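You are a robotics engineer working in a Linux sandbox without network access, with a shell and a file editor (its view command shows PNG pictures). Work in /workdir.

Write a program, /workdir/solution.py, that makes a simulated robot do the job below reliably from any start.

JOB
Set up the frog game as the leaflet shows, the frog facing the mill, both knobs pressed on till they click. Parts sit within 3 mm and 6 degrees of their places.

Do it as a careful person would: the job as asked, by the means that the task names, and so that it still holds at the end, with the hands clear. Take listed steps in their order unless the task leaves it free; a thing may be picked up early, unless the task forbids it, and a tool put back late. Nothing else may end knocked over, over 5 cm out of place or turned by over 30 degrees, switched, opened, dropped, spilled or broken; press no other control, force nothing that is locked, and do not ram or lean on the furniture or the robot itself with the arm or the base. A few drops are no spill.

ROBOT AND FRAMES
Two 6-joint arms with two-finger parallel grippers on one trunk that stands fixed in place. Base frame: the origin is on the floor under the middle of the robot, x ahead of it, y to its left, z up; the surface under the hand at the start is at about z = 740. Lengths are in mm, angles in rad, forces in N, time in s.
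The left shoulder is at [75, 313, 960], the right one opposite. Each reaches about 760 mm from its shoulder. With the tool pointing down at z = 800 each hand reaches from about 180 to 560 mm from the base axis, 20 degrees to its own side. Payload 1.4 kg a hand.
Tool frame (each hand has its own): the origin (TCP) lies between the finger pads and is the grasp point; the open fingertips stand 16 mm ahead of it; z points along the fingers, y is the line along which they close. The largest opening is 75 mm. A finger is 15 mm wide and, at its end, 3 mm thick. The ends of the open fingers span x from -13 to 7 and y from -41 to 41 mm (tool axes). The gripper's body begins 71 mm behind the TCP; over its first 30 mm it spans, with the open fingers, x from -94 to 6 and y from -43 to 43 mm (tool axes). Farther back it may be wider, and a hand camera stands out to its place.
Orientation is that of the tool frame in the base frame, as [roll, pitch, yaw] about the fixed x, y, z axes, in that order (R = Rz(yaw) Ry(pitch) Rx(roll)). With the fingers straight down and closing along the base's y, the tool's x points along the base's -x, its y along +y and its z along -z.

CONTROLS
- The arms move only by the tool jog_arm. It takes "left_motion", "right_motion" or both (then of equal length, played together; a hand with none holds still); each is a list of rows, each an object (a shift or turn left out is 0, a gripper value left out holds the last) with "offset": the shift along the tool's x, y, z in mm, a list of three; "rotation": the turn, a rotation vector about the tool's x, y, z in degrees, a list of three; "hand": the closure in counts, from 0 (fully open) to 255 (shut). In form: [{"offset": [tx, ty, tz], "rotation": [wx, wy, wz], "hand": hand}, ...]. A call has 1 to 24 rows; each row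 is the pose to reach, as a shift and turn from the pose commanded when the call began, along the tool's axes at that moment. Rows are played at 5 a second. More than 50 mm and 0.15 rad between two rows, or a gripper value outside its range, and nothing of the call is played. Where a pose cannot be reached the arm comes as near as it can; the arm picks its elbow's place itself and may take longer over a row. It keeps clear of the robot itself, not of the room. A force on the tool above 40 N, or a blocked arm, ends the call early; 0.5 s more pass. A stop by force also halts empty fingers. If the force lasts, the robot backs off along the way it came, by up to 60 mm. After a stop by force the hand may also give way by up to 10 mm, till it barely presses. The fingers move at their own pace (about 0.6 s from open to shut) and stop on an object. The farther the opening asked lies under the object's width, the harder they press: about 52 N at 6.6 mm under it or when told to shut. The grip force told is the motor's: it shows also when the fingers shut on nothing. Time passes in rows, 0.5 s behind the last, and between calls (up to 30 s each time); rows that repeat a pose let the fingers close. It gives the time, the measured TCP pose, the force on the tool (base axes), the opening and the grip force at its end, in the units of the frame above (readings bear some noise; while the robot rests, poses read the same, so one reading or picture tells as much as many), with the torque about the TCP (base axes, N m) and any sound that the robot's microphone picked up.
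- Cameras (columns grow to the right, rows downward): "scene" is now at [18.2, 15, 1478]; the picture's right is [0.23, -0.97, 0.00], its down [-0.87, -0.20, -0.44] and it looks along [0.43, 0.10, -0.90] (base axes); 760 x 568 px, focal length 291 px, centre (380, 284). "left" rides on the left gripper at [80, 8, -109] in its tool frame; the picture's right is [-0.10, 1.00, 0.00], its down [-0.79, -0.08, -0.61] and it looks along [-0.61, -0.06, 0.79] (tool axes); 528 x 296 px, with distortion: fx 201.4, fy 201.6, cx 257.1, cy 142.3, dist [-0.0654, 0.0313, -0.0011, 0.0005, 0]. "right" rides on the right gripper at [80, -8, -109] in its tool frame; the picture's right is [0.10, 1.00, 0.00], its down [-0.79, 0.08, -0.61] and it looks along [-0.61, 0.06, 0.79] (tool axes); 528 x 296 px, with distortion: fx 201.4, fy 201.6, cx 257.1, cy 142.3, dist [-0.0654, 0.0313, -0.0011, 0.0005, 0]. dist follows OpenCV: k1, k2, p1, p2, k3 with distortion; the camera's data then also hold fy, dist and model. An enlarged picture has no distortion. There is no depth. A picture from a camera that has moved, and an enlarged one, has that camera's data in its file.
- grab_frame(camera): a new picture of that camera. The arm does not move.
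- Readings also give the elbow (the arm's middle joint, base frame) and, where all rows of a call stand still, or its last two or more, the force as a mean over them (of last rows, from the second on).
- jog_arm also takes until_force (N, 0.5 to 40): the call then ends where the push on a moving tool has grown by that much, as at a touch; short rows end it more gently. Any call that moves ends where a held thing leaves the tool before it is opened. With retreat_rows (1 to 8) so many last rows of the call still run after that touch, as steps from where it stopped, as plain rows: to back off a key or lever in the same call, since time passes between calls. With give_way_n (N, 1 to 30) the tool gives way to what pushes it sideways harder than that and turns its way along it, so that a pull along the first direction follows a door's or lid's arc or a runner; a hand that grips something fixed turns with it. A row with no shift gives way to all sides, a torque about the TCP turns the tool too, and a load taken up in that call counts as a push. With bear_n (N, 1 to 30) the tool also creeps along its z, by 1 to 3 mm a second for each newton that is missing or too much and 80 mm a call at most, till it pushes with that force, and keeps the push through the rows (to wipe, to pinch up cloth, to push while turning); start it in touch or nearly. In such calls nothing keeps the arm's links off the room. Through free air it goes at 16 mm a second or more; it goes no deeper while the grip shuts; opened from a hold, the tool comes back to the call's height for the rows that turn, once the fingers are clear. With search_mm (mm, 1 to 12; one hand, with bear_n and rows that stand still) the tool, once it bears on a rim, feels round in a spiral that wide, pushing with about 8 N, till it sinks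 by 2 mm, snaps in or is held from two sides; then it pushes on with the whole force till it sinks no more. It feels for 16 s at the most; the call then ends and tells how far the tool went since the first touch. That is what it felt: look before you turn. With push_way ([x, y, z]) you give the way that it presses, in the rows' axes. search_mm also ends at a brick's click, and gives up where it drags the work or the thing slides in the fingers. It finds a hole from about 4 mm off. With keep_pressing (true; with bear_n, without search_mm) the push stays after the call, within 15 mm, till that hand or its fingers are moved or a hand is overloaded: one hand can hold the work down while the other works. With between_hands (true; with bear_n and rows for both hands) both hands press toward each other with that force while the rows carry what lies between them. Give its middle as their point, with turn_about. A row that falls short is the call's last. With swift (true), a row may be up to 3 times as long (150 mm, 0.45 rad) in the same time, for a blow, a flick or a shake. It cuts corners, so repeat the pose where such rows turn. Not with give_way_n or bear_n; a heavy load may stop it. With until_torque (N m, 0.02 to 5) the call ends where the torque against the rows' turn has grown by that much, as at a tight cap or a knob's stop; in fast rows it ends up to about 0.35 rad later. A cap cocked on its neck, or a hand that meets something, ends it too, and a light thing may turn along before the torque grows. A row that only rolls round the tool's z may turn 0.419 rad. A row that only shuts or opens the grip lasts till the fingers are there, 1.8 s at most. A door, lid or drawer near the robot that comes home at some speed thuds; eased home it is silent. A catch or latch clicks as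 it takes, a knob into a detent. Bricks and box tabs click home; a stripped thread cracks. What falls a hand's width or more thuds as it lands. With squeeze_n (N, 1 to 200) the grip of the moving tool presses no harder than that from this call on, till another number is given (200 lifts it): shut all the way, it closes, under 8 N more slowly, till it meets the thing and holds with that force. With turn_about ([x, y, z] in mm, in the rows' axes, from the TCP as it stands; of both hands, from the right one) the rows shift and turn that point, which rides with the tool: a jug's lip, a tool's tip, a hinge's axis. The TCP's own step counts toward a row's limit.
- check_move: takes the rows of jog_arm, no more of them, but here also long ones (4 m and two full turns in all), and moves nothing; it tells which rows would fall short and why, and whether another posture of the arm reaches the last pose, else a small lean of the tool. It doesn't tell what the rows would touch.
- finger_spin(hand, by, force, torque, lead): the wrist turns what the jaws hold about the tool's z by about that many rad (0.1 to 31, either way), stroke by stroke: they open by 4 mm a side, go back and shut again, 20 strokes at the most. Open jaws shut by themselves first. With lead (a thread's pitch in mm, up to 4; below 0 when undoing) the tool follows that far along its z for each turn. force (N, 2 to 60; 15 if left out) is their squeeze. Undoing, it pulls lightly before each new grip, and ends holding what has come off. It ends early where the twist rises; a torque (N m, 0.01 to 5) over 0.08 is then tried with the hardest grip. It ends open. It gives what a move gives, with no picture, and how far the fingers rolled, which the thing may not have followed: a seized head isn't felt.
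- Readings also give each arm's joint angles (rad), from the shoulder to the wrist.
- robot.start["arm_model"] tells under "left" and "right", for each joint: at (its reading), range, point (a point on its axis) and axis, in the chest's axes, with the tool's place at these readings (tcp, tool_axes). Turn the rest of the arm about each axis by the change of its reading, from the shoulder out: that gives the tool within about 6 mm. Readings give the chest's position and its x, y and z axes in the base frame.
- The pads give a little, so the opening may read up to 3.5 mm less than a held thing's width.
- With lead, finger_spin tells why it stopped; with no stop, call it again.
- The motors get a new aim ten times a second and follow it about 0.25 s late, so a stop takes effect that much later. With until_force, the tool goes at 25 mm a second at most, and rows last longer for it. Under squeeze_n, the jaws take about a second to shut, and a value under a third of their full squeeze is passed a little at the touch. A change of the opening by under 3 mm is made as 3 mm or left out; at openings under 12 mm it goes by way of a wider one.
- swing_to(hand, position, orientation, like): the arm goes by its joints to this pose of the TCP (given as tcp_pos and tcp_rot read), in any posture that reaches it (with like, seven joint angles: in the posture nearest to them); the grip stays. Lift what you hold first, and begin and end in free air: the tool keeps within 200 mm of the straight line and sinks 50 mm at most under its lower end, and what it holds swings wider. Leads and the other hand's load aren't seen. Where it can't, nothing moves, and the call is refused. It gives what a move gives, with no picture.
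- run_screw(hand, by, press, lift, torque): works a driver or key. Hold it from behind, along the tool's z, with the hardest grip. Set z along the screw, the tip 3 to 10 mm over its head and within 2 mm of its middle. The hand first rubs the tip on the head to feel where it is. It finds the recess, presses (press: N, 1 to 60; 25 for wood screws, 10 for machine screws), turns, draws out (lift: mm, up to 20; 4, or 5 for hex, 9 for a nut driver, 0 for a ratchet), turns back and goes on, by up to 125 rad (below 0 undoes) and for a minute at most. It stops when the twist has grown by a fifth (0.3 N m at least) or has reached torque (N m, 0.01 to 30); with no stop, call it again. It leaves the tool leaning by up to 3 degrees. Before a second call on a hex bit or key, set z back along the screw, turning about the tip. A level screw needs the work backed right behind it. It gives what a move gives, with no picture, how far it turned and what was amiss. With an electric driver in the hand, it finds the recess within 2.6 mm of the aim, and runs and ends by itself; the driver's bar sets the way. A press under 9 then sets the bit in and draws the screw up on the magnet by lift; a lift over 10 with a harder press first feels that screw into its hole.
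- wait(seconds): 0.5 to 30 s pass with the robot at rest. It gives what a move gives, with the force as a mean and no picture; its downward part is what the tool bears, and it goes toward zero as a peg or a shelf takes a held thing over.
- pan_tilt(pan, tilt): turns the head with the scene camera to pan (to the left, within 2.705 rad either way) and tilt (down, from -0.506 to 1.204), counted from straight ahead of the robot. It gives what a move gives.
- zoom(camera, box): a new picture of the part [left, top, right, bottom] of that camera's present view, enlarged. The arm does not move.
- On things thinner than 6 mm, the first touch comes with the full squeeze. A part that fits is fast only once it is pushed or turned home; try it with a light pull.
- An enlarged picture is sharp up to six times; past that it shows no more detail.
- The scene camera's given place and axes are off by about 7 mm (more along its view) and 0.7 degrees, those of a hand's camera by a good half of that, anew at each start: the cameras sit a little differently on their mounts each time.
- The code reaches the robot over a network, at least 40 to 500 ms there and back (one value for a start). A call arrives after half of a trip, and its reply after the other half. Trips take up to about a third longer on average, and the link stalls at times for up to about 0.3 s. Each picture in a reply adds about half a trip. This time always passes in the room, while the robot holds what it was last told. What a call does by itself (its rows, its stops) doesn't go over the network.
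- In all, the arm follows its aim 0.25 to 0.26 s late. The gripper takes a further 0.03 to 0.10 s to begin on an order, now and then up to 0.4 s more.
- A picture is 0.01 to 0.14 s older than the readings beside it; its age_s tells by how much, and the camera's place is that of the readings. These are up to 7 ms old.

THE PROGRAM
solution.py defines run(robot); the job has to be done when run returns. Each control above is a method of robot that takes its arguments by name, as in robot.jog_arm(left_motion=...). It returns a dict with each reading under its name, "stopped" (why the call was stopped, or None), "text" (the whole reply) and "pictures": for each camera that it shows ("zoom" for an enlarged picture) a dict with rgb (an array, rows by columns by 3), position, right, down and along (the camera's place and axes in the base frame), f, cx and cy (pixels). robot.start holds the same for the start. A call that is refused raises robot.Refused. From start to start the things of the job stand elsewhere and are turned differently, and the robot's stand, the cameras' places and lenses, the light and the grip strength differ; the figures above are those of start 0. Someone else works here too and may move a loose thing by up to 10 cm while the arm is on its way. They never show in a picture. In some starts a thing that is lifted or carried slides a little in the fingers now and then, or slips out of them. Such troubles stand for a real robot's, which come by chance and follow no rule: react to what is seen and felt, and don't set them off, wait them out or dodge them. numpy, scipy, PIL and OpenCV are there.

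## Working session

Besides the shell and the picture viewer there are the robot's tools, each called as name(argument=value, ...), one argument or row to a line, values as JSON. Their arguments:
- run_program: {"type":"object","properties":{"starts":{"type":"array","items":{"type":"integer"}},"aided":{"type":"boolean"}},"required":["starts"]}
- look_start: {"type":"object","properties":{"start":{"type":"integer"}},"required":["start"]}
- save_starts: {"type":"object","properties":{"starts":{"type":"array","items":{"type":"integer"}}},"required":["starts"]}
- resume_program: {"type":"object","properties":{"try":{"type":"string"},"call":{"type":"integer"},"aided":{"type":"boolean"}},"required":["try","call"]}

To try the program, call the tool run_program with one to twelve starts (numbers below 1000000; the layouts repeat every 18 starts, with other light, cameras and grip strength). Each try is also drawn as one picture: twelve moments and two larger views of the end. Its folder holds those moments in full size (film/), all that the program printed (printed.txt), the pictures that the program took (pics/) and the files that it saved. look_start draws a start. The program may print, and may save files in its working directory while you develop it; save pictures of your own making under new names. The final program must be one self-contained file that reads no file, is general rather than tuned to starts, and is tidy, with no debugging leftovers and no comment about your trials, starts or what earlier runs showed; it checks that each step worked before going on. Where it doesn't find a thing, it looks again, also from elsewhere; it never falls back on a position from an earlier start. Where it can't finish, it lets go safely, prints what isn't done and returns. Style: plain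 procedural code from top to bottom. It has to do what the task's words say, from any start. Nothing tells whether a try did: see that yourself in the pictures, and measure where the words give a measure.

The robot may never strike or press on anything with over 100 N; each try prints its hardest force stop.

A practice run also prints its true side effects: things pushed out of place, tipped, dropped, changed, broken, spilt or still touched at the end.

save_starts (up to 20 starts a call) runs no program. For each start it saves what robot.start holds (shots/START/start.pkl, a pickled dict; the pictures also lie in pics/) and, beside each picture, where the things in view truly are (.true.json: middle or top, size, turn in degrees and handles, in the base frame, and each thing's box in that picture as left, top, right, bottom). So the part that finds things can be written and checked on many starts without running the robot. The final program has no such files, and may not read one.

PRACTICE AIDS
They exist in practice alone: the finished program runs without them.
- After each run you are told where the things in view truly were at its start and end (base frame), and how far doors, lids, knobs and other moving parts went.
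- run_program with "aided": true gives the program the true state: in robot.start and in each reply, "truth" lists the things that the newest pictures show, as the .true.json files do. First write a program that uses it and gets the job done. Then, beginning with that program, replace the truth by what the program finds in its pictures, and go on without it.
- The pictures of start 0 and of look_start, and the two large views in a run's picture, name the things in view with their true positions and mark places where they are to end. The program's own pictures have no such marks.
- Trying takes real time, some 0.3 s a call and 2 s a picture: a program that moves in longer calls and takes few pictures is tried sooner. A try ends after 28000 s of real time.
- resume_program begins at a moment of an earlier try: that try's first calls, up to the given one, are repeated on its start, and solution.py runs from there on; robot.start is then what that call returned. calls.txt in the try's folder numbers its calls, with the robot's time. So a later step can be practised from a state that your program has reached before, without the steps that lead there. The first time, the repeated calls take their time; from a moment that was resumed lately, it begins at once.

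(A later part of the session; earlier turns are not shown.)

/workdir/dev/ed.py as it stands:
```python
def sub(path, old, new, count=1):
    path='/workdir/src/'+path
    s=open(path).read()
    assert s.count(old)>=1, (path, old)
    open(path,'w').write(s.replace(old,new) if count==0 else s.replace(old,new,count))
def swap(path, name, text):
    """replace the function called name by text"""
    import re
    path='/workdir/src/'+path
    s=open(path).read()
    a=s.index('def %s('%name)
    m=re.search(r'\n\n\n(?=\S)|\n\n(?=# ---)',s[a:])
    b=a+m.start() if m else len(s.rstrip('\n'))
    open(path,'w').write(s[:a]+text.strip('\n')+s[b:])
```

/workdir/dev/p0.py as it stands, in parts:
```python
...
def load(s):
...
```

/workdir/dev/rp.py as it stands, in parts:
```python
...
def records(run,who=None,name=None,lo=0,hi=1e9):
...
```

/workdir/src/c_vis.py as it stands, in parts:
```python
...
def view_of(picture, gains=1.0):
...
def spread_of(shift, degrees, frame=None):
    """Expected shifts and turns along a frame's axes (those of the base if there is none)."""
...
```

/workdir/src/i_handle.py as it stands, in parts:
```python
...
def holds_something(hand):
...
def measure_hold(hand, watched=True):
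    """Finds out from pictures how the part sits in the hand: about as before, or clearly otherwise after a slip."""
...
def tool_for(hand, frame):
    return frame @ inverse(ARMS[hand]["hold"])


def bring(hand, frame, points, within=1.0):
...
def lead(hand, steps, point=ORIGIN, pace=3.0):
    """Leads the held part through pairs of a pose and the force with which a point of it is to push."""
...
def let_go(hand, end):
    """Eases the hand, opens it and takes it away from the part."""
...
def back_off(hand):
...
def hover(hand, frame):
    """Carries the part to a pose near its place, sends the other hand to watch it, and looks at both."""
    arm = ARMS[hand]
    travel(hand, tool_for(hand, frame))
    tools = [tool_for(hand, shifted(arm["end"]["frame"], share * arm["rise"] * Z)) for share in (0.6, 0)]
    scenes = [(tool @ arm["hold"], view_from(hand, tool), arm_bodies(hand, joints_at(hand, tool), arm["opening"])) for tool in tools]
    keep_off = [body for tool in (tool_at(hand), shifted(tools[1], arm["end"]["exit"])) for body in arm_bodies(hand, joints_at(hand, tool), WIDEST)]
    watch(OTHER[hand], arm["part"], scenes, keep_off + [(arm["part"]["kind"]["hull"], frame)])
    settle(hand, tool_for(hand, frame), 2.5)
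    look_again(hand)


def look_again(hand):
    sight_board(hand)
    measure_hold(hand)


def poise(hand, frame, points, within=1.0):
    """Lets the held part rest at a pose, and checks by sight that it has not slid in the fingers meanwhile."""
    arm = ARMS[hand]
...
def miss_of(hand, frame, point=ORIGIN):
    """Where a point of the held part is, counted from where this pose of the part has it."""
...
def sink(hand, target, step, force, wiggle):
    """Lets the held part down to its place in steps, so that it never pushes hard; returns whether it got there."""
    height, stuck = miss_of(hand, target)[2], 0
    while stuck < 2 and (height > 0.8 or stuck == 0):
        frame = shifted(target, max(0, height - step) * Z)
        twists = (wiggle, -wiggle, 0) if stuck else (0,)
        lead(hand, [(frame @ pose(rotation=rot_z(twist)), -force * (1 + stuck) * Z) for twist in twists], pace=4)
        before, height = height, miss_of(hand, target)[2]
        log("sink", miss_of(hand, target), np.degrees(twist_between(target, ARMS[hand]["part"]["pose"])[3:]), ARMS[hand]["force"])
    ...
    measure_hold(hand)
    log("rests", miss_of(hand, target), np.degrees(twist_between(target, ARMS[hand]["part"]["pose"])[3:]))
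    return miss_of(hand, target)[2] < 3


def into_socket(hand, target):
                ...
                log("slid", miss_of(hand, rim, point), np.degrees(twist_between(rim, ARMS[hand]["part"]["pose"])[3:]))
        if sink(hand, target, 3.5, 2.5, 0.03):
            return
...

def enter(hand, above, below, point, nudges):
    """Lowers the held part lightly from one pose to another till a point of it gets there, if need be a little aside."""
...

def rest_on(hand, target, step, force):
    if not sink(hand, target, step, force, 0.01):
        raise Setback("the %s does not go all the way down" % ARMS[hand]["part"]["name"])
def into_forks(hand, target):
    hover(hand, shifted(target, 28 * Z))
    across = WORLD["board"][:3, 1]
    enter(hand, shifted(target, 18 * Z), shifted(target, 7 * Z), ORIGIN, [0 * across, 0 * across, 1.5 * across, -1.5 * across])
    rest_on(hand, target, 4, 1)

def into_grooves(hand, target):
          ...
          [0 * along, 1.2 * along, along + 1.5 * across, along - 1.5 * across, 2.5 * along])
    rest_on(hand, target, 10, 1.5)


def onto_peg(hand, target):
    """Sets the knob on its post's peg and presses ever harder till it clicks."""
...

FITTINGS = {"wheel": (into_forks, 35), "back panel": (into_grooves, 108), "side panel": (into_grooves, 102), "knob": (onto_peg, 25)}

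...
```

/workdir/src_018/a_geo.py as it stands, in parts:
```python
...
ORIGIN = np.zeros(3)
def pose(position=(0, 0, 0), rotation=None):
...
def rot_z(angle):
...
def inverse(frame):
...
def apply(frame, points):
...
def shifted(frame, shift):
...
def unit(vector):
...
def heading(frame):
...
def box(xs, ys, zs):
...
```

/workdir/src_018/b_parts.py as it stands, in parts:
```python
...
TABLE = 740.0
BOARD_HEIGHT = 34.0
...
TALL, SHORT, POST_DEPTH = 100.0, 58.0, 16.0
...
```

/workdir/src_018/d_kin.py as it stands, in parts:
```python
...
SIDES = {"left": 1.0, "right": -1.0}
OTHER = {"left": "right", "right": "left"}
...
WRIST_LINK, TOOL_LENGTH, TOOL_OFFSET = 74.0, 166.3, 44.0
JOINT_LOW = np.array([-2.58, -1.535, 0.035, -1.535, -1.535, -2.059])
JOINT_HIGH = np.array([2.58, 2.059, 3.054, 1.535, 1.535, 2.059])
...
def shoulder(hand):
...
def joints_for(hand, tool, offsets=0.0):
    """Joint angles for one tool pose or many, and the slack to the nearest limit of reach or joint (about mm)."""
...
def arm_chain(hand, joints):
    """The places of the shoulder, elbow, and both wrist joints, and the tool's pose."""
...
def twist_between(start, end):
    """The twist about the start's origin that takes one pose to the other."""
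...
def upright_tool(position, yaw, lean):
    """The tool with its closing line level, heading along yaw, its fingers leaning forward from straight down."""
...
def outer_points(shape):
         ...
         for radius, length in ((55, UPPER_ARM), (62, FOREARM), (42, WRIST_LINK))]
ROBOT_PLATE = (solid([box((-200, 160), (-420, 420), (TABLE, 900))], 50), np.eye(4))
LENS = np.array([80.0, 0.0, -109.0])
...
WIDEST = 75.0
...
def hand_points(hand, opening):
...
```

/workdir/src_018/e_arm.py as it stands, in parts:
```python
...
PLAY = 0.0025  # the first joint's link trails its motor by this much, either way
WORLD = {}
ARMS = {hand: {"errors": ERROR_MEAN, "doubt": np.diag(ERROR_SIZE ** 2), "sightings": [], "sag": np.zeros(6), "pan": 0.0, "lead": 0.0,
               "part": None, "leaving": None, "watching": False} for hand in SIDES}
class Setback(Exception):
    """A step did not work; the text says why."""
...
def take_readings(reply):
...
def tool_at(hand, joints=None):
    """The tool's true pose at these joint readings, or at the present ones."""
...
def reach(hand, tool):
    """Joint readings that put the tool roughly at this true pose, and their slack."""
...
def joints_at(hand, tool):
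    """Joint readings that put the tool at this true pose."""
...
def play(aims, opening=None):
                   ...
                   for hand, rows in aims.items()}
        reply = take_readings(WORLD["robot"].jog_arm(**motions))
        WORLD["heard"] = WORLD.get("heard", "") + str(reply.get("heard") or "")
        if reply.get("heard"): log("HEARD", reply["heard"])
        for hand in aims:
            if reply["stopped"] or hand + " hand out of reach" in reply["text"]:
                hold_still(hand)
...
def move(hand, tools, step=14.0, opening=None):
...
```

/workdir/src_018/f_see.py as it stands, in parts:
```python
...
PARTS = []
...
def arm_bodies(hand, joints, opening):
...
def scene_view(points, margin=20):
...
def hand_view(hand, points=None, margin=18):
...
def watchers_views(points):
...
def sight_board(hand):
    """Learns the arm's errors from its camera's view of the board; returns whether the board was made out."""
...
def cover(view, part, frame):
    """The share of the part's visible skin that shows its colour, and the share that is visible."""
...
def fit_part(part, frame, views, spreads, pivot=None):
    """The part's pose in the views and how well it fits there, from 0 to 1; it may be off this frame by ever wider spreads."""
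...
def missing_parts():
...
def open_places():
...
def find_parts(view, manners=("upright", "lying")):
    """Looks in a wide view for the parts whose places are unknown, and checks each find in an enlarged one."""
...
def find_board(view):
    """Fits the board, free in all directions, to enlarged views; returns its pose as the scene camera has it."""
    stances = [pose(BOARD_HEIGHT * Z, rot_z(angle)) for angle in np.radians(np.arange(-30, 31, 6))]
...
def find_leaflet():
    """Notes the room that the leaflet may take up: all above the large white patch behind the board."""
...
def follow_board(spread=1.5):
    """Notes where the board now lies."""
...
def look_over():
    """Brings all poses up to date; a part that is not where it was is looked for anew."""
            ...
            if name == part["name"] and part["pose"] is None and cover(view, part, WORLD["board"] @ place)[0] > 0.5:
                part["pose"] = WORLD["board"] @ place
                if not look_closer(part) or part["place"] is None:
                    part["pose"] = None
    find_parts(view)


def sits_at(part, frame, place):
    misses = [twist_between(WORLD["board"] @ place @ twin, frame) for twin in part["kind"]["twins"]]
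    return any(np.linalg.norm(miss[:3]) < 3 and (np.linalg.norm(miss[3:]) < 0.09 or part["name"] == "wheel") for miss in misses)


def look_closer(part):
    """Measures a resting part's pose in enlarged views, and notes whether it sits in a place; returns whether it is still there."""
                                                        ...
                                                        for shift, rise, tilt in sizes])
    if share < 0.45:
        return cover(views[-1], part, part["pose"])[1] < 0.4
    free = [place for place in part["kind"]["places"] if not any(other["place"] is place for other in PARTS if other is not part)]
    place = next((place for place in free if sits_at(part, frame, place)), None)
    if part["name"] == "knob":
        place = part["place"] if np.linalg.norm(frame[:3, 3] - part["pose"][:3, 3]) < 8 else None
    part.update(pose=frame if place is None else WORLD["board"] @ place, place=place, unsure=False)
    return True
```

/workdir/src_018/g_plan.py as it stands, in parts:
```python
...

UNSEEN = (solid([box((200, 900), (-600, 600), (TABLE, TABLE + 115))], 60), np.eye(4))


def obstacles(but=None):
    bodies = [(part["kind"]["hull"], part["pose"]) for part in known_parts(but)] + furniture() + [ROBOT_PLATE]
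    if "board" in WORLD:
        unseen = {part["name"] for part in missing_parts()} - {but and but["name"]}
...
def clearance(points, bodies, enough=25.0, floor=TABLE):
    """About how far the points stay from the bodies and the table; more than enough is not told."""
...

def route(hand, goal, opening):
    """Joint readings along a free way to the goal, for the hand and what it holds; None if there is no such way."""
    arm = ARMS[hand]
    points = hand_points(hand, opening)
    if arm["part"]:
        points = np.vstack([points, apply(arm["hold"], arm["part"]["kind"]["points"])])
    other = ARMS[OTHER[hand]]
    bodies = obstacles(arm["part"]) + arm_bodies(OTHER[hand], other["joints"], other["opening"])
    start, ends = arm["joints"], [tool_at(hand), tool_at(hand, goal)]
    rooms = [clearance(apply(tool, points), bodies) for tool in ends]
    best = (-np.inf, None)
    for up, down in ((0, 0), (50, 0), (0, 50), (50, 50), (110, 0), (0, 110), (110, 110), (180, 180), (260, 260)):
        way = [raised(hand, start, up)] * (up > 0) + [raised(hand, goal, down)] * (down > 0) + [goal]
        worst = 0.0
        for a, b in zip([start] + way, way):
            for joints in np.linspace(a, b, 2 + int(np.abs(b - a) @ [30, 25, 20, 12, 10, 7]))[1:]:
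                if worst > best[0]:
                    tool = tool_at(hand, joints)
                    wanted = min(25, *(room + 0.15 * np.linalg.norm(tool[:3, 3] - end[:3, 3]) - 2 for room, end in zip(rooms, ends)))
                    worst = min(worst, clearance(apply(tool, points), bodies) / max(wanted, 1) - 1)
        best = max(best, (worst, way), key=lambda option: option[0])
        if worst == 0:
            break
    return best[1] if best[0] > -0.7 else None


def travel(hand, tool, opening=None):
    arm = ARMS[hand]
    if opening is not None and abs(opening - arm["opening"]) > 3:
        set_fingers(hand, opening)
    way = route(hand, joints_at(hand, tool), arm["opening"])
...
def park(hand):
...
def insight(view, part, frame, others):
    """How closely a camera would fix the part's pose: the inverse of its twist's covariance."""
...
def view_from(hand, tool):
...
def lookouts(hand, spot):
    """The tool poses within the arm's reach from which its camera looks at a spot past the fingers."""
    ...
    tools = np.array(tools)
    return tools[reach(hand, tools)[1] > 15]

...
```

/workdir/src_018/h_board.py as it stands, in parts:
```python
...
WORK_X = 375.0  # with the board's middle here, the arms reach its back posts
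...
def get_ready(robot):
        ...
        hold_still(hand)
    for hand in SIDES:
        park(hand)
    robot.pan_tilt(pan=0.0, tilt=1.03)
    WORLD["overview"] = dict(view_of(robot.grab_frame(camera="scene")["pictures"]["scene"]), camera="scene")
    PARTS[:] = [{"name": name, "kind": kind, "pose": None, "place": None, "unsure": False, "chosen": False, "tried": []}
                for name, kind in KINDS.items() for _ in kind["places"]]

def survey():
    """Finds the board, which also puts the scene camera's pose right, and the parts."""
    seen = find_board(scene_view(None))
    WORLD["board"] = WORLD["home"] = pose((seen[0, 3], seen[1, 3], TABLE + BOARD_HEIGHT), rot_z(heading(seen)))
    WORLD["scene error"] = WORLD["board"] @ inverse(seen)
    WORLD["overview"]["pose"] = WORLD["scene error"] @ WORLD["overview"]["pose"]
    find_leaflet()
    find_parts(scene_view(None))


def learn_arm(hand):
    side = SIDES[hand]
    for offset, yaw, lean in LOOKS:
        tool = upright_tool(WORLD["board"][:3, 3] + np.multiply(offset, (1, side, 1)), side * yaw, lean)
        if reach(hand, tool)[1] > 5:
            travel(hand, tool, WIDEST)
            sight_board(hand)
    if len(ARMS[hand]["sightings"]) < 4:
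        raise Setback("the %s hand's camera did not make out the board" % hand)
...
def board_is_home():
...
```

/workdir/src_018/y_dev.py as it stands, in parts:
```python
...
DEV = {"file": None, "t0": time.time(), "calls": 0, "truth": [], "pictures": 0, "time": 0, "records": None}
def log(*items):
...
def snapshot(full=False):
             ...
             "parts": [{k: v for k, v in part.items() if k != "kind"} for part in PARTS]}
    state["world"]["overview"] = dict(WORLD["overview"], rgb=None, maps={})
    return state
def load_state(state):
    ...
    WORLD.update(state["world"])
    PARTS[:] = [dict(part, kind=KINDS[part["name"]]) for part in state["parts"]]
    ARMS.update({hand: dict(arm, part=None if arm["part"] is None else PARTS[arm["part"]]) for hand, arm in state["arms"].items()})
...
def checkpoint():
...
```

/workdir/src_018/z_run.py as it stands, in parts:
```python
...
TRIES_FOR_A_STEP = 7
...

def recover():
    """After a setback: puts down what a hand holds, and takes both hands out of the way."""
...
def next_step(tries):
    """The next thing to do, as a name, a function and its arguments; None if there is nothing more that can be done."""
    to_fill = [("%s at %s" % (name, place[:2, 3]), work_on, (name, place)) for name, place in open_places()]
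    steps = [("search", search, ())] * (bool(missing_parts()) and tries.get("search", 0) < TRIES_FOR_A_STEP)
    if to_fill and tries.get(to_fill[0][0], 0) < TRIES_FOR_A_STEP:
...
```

```bash
cd /workdir; cat > /tmp/e.py <<'E'
exec(open('/workdir/dev/ed.py').read())
sub('d_kin.py','box((-200, 160), (-420, 420), (TABLE, 900))','box((-200, 171), (-430, 430), (TABLE, 910))')
s=open('/workdir/src/d_kin.py').read()
s+='''

def spine(hand, joints):
    """Points along the middle of the arm, from its shoulder to the back of its hand."""
    points, tool = arm_chain(hand, joints)
    corners = np.vstack([points, apply(tool, (-TOOL_OFFSET, 0, -80))])
    return np.linspace(corners[:-1], corners[1:], 8).reshape(-1, 3)


def elbow_room(own, other):
    """How much farther than needed one arm's spine stays from the other's and from the head's mast."""
    return min(np.linalg.norm(own[:, None] - other, axis=2).min() - 140, np.linalg.norm(own[:, :2], axis=1).min() - 110)
'''
open('/workdir/src/d_kin.py','w').write(s)
swap('g_plan.py','raised','''
def raised(hand, joints, rise, inward):
    """The joint readings with the tool this much higher and, if it is far out, drawn in."""
    tool = arm_chain(hand, joints)[1]
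    out = (tool[:3, 3] - shoulder(hand)) * (1, 1, 0)
    joints = joints_for(hand, shifted(tool, rise * Z - np.clip(np.linalg.norm(out) - 400, 0, inward) * unit(out)))[0]
    return np.clip(joints, JOINT_LOW + [0.05, 0.05, 0.55, 0.05, 0.05, 0.05], JOINT_HIGH - 0.05)
''')
swap('g_plan.py','route','''
def route(hand, goal, opening):
    """Joint readings along a free way to the goal, for the arm and what it holds; None if there is no such way."""
    arm, other = ARMS[hand], ARMS[OTHER[hand]]
    points = hand_points(hand, opening)
    if arm["part"]:
        points = np.vstack([points, apply(arm["hold"], arm["part"]["kind"]["points"])])
    bodies = obstacles(arm["part"]) + arm_bodies(OTHER[hand], other["joints"], other["opening"])
    beside = spine(OTHER[hand], other["joints"])

    def room_at(joints):
        tool = tool_at(hand, joints)
        return tool[:3, 3], min(clearance(apply(tool, points), bodies), elbow_room(spine(hand, joints), beside))

    start, best = arm["joints"], (-0.7, None)
    ends = [room_at(start), room_at(goal)]
    for up, down, inward in DETOURS if ends[1][1] > -1 else []:
        way = [raised(hand, start, up, inward)] * (up > 0) + [raised(hand, goal, down, inward)] * (down > 0) + [goal]
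        worst = 0.0
        for a, b in zip([start] + way, way):
            for joints in np.linspace(a, b, 2 + int(np.abs(b - a) @ [30, 25, 20, 12, 10, 7]))[1:]:
                if worst > best[0]:
                    position, room = room_at(joints)
                    wanted = min(25, *(there + 0.15 * np.linalg.norm(position - end) - 2 for end, there in ends))
                    worst = min(worst, (room - wanted) / max(wanted, 1.5))
        best = max(best, (worst, way), key=lambda option: option[0])
        if worst == 0:
            break
    return best[1]
''')
sub('g_plan.py','''60), np.eye(4))

''','''60), np.eye(4))
# How far a way rises after its start and before its goal, and how far it is drawn in there.
DETOURS = [(0, 0, 0), (50, 0, 0), (0, 50, 0), (50, 50, 0), (110, 0, 0), (0, 110, 0), (110, 110, 0), (60, 60, 90), (180, 180, 0),
           (130, 130, 160), (260, 260, 60)]

''')
sub('g_plan.py','return tools[reach(hand, tools)[1] > 15]','return tools[(reach(hand, tools)[1] > 15) & (tools[:, 0, 3] > 190)]')
swap('g_plan.py','watch','''
def watch(hand, part, scenes, postures=()):
    """Sends the hand to where its camera adds most to what is seen of the part.

    Each scene is a pose of the part, the view that there already is of it, and the other arm's joint readings then.
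    The hand keeps clear of the other arm as it is now, in these scenes, and in the further postures.
    """
    other, things, hull = OTHER[hand], obstacles(part), part["kind"]["hull"]
    postures = [ARMS[other]["joints"], *postures, *(joints for _, _, joints in scenes)]
    beside = np.vstack([spine(other, joints) for joints in postures])
    keep_off = [body for joints in postures for body in arm_bodies(other, joints, WIDEST)]
    keep_off += [(hull, part["pose"])] + [(hull, frame) for frame, _, _ in scenes]
    hiding = [things + arm_bodies(other, joints, ARMS[other]["opening"]) for _, _, joints in scenes]
    known = [np.linalg.inv(spread_of(3, 3) ** 2) + insight(view, part, frame, bodies) for (frame, view, _), bodies in zip(scenes, hiding)]
    scale = np.r_[np.ones(3), 0.5 * hull["radius"] ** 2 * np.array([1, 1, len(part["kind"]["twins"]) < 24])]
    options = []
    for tool in lookouts(hand, apply(scenes[0][0], hull["middle"])):
        joints = reach(hand, tool)[0]
        points, own = apply(tool, hand_points(hand, WIDEST)), arm_bodies(hand, joints, WIDEST)
        links = np.vstack([apply(frame, outer_points(shape)) for shape, frame in own[-2:]])
        room = min(clearance(points, things, 30) + 20, clearance(points, keep_off, 70), clearance(links, keep_off, 40) + 30,
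                   elbow_room(spine(hand, joints), beside) + 5)
        if room > 42:
            doubts = [np.linalg.inv(before + insight(view_from(hand, tool), part, frame, bodies + own))
                      for before, (frame, _, _), bodies in zip(known, scenes, hiding)]
            options.append((np.mean([np.sqrt(np.diag(doubt) @ scale) for doubt in doubts]) - room / 200, tool))
    for cost, tool in sorted(options, key=lambda option: option[0])[:4]:
        if route(hand, joints_at(hand, tool), WIDEST):
            log("watch", hand, len(options), cost, tool[:3, 3] - scenes[0][0][:3, 3], tool[:3, 2] * 10)
            travel(hand, tool, WIDEST)
            ARMS[hand]["watching"] = sight_board(hand)
            if ARMS[hand]["watching"]:
                return
''')
sub('g_plan.py','''    other = ARMS[OTHER[hand]]
    watch(hand, part, [(part["pose"], WORLD["overview"], arm_bodies(OTHER[hand], other["joints"], other["opening"]))], [])
''','''    watch(hand, part, [(part["pose"], WORLD["overview"], ARMS[OTHER[hand]]["joints"])])
''')
sub('i_handle.py','''    scenes = [(tool @ arm["hold"], view_from(hand, tool), arm_bodies(hand, joints_at(hand, tool), arm["opening"])) for tool in tools]
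    keep_off = [body for tool in (tool_at(hand), shifted(tools[1], arm["end"]["exit"])) for body in arm_bodies(hand, joints_at(hand, tool), WIDEST)]
    watch(OTHER[hand], arm["part"], scenes, keep_off + [(arm["part"]["kind"]["hull"], frame)])
''','''    scenes = [(tool @ arm["hold"], view_from(hand, tool), joints_at(hand, tool)) for tool in tools]
    watch(OTHER[hand], arm["part"], scenes, [joints_at(hand, shifted(tools[1], arm["end"]["exit"]))])
''')
# sinking
sub('i_handle.py','never pushes hard; returns whether it got there.','never pushes hard; returns how far above it it rests.')
sub('i_handle.py','    return miss_of(hand, target)[2] < 3\n','    return miss_of(hand, target)[2]\n')
sub('i_handle.py','if sink(hand, target, 3.5, 2.5, 0.03):','if sink(hand, target, 3.5, 2.5, 0.03) < 3:')
sub('i_handle.py','''def rest_on(hand, target, step, force):
    if not sink(hand, target, step, force, 0.01):''','''def rest_on(hand, target, step, force, within):
    if sink(hand, target, step, force, 0.01) > within:''')
sub('i_handle.py','rest_on(hand, target, 4, 1)','rest_on(hand, target, 4, 1, 3.5)')
sub('i_handle.py','rest_on(hand, target, 10, 1.5)','rest_on(hand, target, 10, 1.5, 7)')
sub('i_handle.py','''    hover(hand, shifted(target, 28 * Z))
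    across''','''    hover(hand, shifted(target, 34 * Z))
    poise(hand, shifted(target, 28 * Z), [ORIGIN], 0.9)
    across''')
sub('i_handle.py','"wheel": (into_forks, 35)','"wheel": (into_forks, 38)')
E
python /tmp/e.py; sh dev/build.sh
```

```text
2276 solution.py
```

```bash
cd /workdir; cat > /tmp/e.py <<'E'
exec(open('/workdir/dev/ed.py').read())
swap('i_handle.py','onto_peg','''
def press_home(hand, seat):
    """Presses the held knob down ever harder till it clicks; returns whether it did."""
    WORLD["heard"] = ""
    for force in (4, 10, 15, 20, 25, 30, 34):
        try:
            lead(hand, [(seat, -force * Z)], pace=2.5)
        except Setback:
            break
        log("press", force, miss_of(hand, seat), np.degrees(twist_between(seat, ARMS[hand]["part"]["pose"])[3:]), ARMS[hand]["force"])
        if WORLD["heard"] or np.linalg.norm(miss_of(hand, seat)) > 6 + force:
            break
    lead(hand, [(seat, -3 * Z), (seat, -Z)], pace=2.5)
    return "snap" in WORLD["heard"] or "click" in WORLD["heard"]


def onto_peg(hand, target):
    """Sets the knob on its post's peg and presses it home. Once it is down it is not lifted: it would take the post along."""
    knob = ARMS[hand]["part"]
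    hover(hand, shifted(target, 24 * Z))
    post = min((part for part in PARTS if part["name"] == "tall post" and part["place"] is not None),
               key=lambda part: np.linalg.norm(part["pose"][:3, 3] - target[:3, 3]))
    top = apply(post["pose"], box((-12, 12), (-12, 12), (TALL - 35, TALL + 10)))
    views = watchers_views(top) + [hand_view(hand, top)]
    seen, share = fit_part(post, post["pose"], views, [spread_of(1.5, 0.7)], target[:3, 3])
    log("peg", apply(seen, TALL * Z) - target[:3, 3])
    seat = shifted(target, apply(seen, TALL * Z) - target[:3, 3]) if share > 0.5 else target
    enter(hand, shifted(seat, 12 * Z), shifted(seat, 2 * Z), ORIGIN, [ORIGIN, ORIGIN] + [1.2 * way for way in (X, Y, -X, -Y)])
    for _ in range(2):
        if not knob["clicked"]:
            knob["clicked"] = press_home(hand, seat)
    if not knob["clicked"]:
        measure_hold(hand)
        if np.linalg.norm(miss_of(hand, seat)) > 4:
            raise Setback("the knob does not go onto its peg")
''')
sub('i_handle.py','''def look_again(hand):
    sight_board(hand)
''','''def look_again(hand):
    before = WORLD["board"]
    if not sight_board(hand):
        follow_board()
    if np.linalg.norm((WORLD["board"] - before)[:3, 3]) > 3:
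        raise Setback("the board has moved")
''')
swap('f_see.py','sits_at','''
def sits_at(part, frame, place):
    aside, tilt = {"knob": (5, np.pi), "wheel": (3.5, np.pi)}.get(part["name"], (3, 0.09))
    misses = [twist_between(WORLD["board"] @ place @ twin, frame) for twin in part["kind"]["twins"]]
    return any(np.linalg.norm(miss[:3] * (1, 1, 0.7)) < aside and np.linalg.norm(miss[3:]) < tilt for miss in misses)
''')
sub('f_see.py','''    if part["name"] == "knob":
        place = part["place"] if np.linalg.norm(frame[:3, 3] - part["pose"][:3, 3]) < 8 else None
''','''    if part["name"] == "knob" and part["place"] is None and not part["clicked"]:
        place = None
''')
sub('f_see.py','''                part["pose"] = WORLD["board"] @ place
                if not look_closer(part) or part["place"] is None:
                    part["pose"] = None
''','''                part.update(pose=WORLD["board"] @ place, unsure=True)
                look_closer(part)
                part.update(pose=None if part["unsure"] else part["pose"], unsure=part["place"] is None)
''')
sub('h_board.py','"chosen": False, "tried"','"chosen": False, "clicked": False, "tried"')
sub('h_board.py','''    for hand in SIDES:
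        park(hand)
    robot.pan_tilt(pan=0.0, tilt=1.03)
    WORLD["overview"] = dict(view_of(robot.grab_frame(camera="scene")["pictures"]["scene"]), camera="scene")
''','')
swap('h_board.py','survey','''
def survey():
    """Finds the board, which also puts the scene camera's pose right, and the parts."""
    for hand in SIDES:
        park(hand)
    for pan, tilt in ((0.0, 1.03), (0.15, 0.92), (-0.15, 1.12)):
        WORLD["robot"].pan_tilt(pan=pan, tilt=tilt)
        WORLD["overview"] = dict(view_of(WORLD["robot"].grab_frame(camera="scene")["pictures"]["scene"]), camera="scene")
        seen = find_board(scene_view(None))
        if seen is not None:
            WORLD["board"] = WORLD["home"] = pose((seen[0, 3], seen[1, 3], TABLE + BOARD_HEIGHT), rot_z(heading(seen)))
            WORLD["scene error"] = WORLD["board"] @ inverse(seen)
            WORLD["overview"]["pose"] = WORLD["scene error"] @ WORLD["overview"]["pose"]
            find_leaflet()
            find_parts(scene_view(None))
            return
    raise Setback("the board is not to be seen")
''')
sub('f_see.py','''            return frame
    raise Setback("the board was not found")
''','''            return frame
    return None
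''')
sub('f_see.py','returns its pose as the scene camera has it.','returns its pose as the scene camera has it, or None.')
sub('h_board.py','''            sight_board(hand)
    if len(ARMS[hand]["sightings"]) < 4:
        raise Setback("the %s hand's camera did not make out the board" % hand)
''','''            sight_board(hand)
    park(hand)
''')
sub('h_board.py','''def learn_arm(hand):
''','''def learn_arm(hand):
    """Shows the board to the hand's camera from several sides, to learn how the arm's readings err."""
''')
sub('e_arm.py','''        reply = take_readings(WORLD["robot"].jog_arm(**motions))
''','''        try:
            reply = take_readings(WORLD["robot"].jog_arm(**motions))
        except WORLD["robot"].Refused as refusal:
            reply = {"stopped": refusal, "text": ""}
''')
sub('e_arm.py','''        WORLD["heard"] = WORLD.get("heard", "") + str(reply.get("heard") or "")''','''        WORLD["heard"] += str(reply.get("heard") or "")''')
sub('e_arm.py','WORLD = {}','WORLD = {"heard": ""}')
s=open('/workdir/src/z_run.py').read()
s=s[:s.index('def recover')]+'''def lower_in_place(hand):
    """The last way to get rid of the held part: lowers it onto whatever is below."""
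    arm = ARMS[hand]
    part, opening = arm["part"], min(WIDEST, arm["width"] + 15)
    points = np.vstack([apply(part["pose"], part["kind"]["points"]), apply(tool_at(hand), hand_points(hand, opening))])
    depth = next(depth for depth in range(0, 1000, 2) if clearance(points - (depth + 2) * Z, obstacles(part)) < 1)
    move(hand, [shifted(tool_at(hand), -depth * Z)], 6)
    let_go(hand, {"opening": opening, "exit": 60 * Z})
    part["pose"] = None


def recover():
    """After a setback: puts down what a hand holds, and takes both hands out of the way."""
    hands = sorted(SIDES, key=lambda hand: bool(ARMS[hand]["part"] or ARMS[hand]["leaving"]))
    for get_rid in (put_down, put_down, put_down, lower_in_place, lower_in_place):
        for hand in hands:
            arm = ARMS[hand]
            try:
                if arm["part"] and holds_something(hand):
                    get_rid(hand)
                elif arm["part"]:
                    arm["part"]["pose"] = None
                    arm.update(part=None, leaving={"opening": 10, "exit": 50 * Z})
                if arm["leaving"]:
                    back_off(hand)
                park(hand)
            except Exception as setback:
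                log("SETBACK in recovery", setback, "" if isinstance(setback, Setback) else traceback.format_exc()[-600:])
                print("While clearing the hands:", setback)


def next_step(tries):
    """The next thing to do, as a name, a function and its arguments; None if there is nothing more that can be done."""
    to_fill = [("%s at %s" % (name, place[:2, 3]), work_on, (name, place)) for name, place in open_places()]
    steps = [("survey", survey, ())] * ("board" not in WORLD)
    steps += [("learn " + hand, learn_arm, (hand,)) for hand, arm in ARMS.items() if len(arm["sightings"]) < 4]
    if not steps:
        look_over()
        to_fill = [("%s at %s" % (name, place[:2, 3]), work_on, (name, place)) for name, place in open_places()]
        steps += [("search", search, ())] * (bool(missing_parts()) and tries.get("search", 0) < TRIES_FOR_A_STEP)
        if to_fill and tries.get(to_fill[0][0], 0) < TRIES_FOR_A_STEP:
            steps += [("pull", fetch_board, ())] * bool(WORLD["board"][0, 3] > WORK_X + 25) + to_fill
        elif not board_is_home():
            steps += [("push", push_board, ())]
    return steps[0] if steps and tries.get(steps[0][0], 0) < TRIES_FOR_A_STEP else None


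def set_up_game():
    tries, setbacks = {}, 0
    while setbacks < 25 and not any(arm["part"] for arm in ARMS.values()):
        try:
            step = next_step(tries)
            if not step:
                return
            name, work, arguments = step
            tries[name] = tries.get(name, 0) + 1
            log("STEP", name, tries[name])
            work(*arguments)
        except Exception as setback:
            log("SETBACK", setback, "" if isinstance(setback, Setback) else traceback.format_exc()[-600:])
            print("Setback:", setback)
            setbacks += 1
            recover()
        checkpoint()


def main(robot):
    get_ready(robot)
    set_up_game()
    undone = ["a %s is not in its place" % name for name, _ in open_places()]
    undone += ["a knob has not clicked" for part in PARTS if part["name"] == "knob" and part["place"] is not None and not part["clicked"]]
    undone += ["the board is not back where it lay"] * ("board" in WORLD and not board_is_home())
    print("Not done: " + "; ".join(undone) if undone else "The frog game is set up.")
'''
s=s.replace('''    to_fill = [("%s at %s" % (name, place[:2, 3]), work_on, (name, place)) for name, place in open_places()]
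    steps = [("survey"''','''    steps = [("survey"''')
open('/workdir/src/z_run.py','w').write(s)
sub('y_dev.py','''    state["world"]["overview"] = dict(WORLD["overview"], rgb=None, maps={})''','''    if "overview" in WORLD:
        state["world"]["overview"] = dict(WORLD["overview"], rgb=None, maps={})''')
sub('y_dev.py','PARTS[:] = [dict(part, kind=','PARTS[:] = [dict({"clicked": False}, **part, kind=')
E
python /tmp/e.py; sh dev/build.sh; cat dev/p1.py | head -40
```

```text
2312 solution.py
from p0 import *
for h in SIDES: set_errors(h,ERROR_MEAN)
for s,n,h in ((1,'tall post','left'),(3,'tall post','left'),(10,'tall post','left'),(11,'bridge','right'),(12,'frog','right'),(8,'tall post','left'),(13,'bridge','right'),(12,'bridge','right'),(4,'tall post','left')):
    PARTS[:]=load(s); WORLD['rack']=pose((540,260,740)); WORLD['board']=pose((400,-15,774))
    p=max([p for p in PARTS if p['name']==n],key=lambda p:p['pose'][0,3]); k=p['kind']
    PARTS[:]=[q for q in PARTS if q is p or list(KINDS).index(q['name'])>list(KINDS).index(n)]
    print(s,n,p['pose'][:2,3],round(np.degrees(heading(p['pose']))))
    H,W,Dl=holds_of(k)
    for mis in (-24,-16,-8,0,8,16,24):
        res=[]
        for tw in k['twins']:
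            T=p['pose']@pose(rotation=rot_z(np.radians(mis)))@tw@H; sl=reach(h,T)[1]
            for i in np.flatnonzero((sl>2)&(T[:,2,2]<-.1)):
                pts=apply(T[i],hand_points(h,min(75,W[i]+20))); c=clearance(pts,obstacles(p)); 
                if c>-4 and clearance(pts,[(k['hull'],p['pose'])],4,0)>.7: res.append((min(c,sl[i]),c,sl[i],np.degrees(np.arcsin(-T[i,2,0])),W[i],*apply(H[i],PAD)))
        print('   ',mis,np.round(max(res)) if res else None)
```

```bash
cd /workdir; cat > /tmp/e.py <<'E'
exec(open('/workdir/dev/ed.py').read())
swap('f_see.py','sits_at','''
def sits_at(part, frame, place):
    misses = [twist_between(WORLD["board"] @ place @ twin, frame) for twin in part["kind"]["twins"]]
    return any(np.linalg.norm(miss[:3] * (1, 1, 0.7)) < 3 and (np.linalg.norm(miss[3:]) < 0.09 or part["name"] == "wheel") for miss in misses)
''')
sub('f_see.py','''    if part["name"] == "knob" and part["place"] is None and not part["clicked"]:
        place = None
''','''    if part["name"] == "knob":
        place = part["place"]
''')
sub('f_see.py','''    if share < 0.45:
        return cover(views[-1], part, part["pose"])[1] < 0.4
''','''    if share < 0.45:
        return part["clicked"] or cover(views[-1], part, part["pose"])[1] < 0.4
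''')
E
python /tmp/e.py; sh dev/build.sh
cat > dev/gf.py <<'E'
exec(open('/workdir/dev/rp.py').read())
for f in ('z_run',): exec(open('/workdir/src/%s.py'%f).read())
# offline: watcher choice and routes on recorded hover states
def travel(hand,tool,opening=None): DEV['to']=tool
def sight_board(hand): return True
def settle(*a): pass
def look_again(*a): pass
log=lambda *a: print(*[x.round(0) if isinstance(x,np.ndarray) else round(x,2) if isinstance(x,float) else x for x in a],end=' ')
for run in sys.argv[1:]:
    full=pickle.load(open(sorted(glob.glob('/workdir/runs/%s/state_*.pkl'%run))[0],'rb'))
    seen=set()
    for r in records(run,who=['measure_hold']):
        A=r['state']['arms']; w=[h for h in A if A[h]['watching']]
        if not w or r['part'] in seen: continue
        seen.add(r['part']); w=w[0]
        WORLD.clear(); load_state(r['state']); WORLD['leaflet']=full['world'].get('leaflet')
        ARMS[w]['joints']=joints_at(w,upright_tool((250, 520 * SIDES[w], 985), 0.3 * SIDES[w], 0.1))
        t=time.time(); print(run[9:],r['name'],end=' '); hover(OTHER[w],ARMS[OTHER[w]]['part']['pose']); print('%.1fs'%(time.time()-t))
E
python dev/gf.py 018_start6 018_start10 | cut -c1-120
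```

```text
2311 solution.py
6 frog watch left 33 1.05 [-147.  133.  114.] [ 1. -8. -6.] 1.2s
6 mill watch left 25 0.6 [ 24. 194. 105.] [ 5. -7. -6.] 0.6s
6 wheel watch left 14 0.71 [105. 269. 107.] [ 2. -8. -6.] 0.7s
6 bridge watch left 13 1.81 [-123.  170.  246.] [ 4. -1. -9.] 0.8s
6 bridge watch left 32 0.86 [-26. 171. 146.] [-4. -5. -8.] 0.9s
6 tall post watch right 51 1.31 [-161.  -62.  173.] [ 3.  6. -8.] 1.0s
6 tall post watch right 32 1.38 [-143. -133.  136.] [ 1.  8. -6.] 0.7s
6 short post watch right 5 1.27 [  24. -194.  111.] [ 5.  7. -6.] 0.5s
6 short post watch right 14 1.19 [ 174. -190.  195.] [-1.  6. -8.] 0.6s
6 back panel watch right 39 2.5 [-180.  -76.  129.] [ 3.  7. -6.] 0.8s
6 side panel watch right 15 2.28 [  89. -174.  121.] [ 2.  8. -6.] 0.8s
6 side panel watch right 41 2.24 [ -89. -174.  121.] [-2.  8. -6.] 0.8s
6 knob watch left 34 0.82 [-180.   76.   96.] [ 3. -7. -6.] 0.9s
6 knob watch left 33 0.81 [-143.  133.   96.] [ 1. -8. -6.] 0.6s
10 frog watch left 25 0.97 [-147.  133.  114.] [ 1. -8. -6.] 1.1s
10 mill watch left 21 0.6 [ 24. 194. 105.] [ 5. -7. -6.] 0.9s
10 wheel watch left 12 0.69 [ 24. 194.  82.] [ 5. -7. -6.] 0.8s
10 bridge watch left 7 1.48 [-147.  124.  246.] [ 3. -3. -9.] 0.7s
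10 bridge watch left 30 1.52 [143. 133. 109.] [-1. -8. -6.] 0.9s
10 tall post watch right 53 1.4 [-161.  -62.  173.] [ 3.  6. -8.] 1.1s
10 tall post watch right 27 1.26 [  89. -174.  136.] [ 2.  8. -6.] 0.8s
10 short post watch right 2 1.31 [  24. -194.  111.] [ 5.  7. -6.] 0.4s
10 short post watch right 13 1.26 [ 174. -190.  195.] [-1.  6. -8.] 0.6s
10 back panel watch right 40 2.51 [-180.  -76.  129.] [ 3.  7. -6.] 0.8s
10 side panel watch right 11 2.32 [  24. -194.  121.] [ 5.  7. -6.] 0.7s
10 side panel watch right 39 2.23 [ -89. -174.  121.] [-2.  8. -6.] 0.8s
10 knob watch left 32 0.82 [-195.   10.   96.] [ 6. -6. -6.] 0.8s
10 knob watch left 31 0.83 [-143.  133.   96.] [ 1. -8. -6.] 0.6s
```

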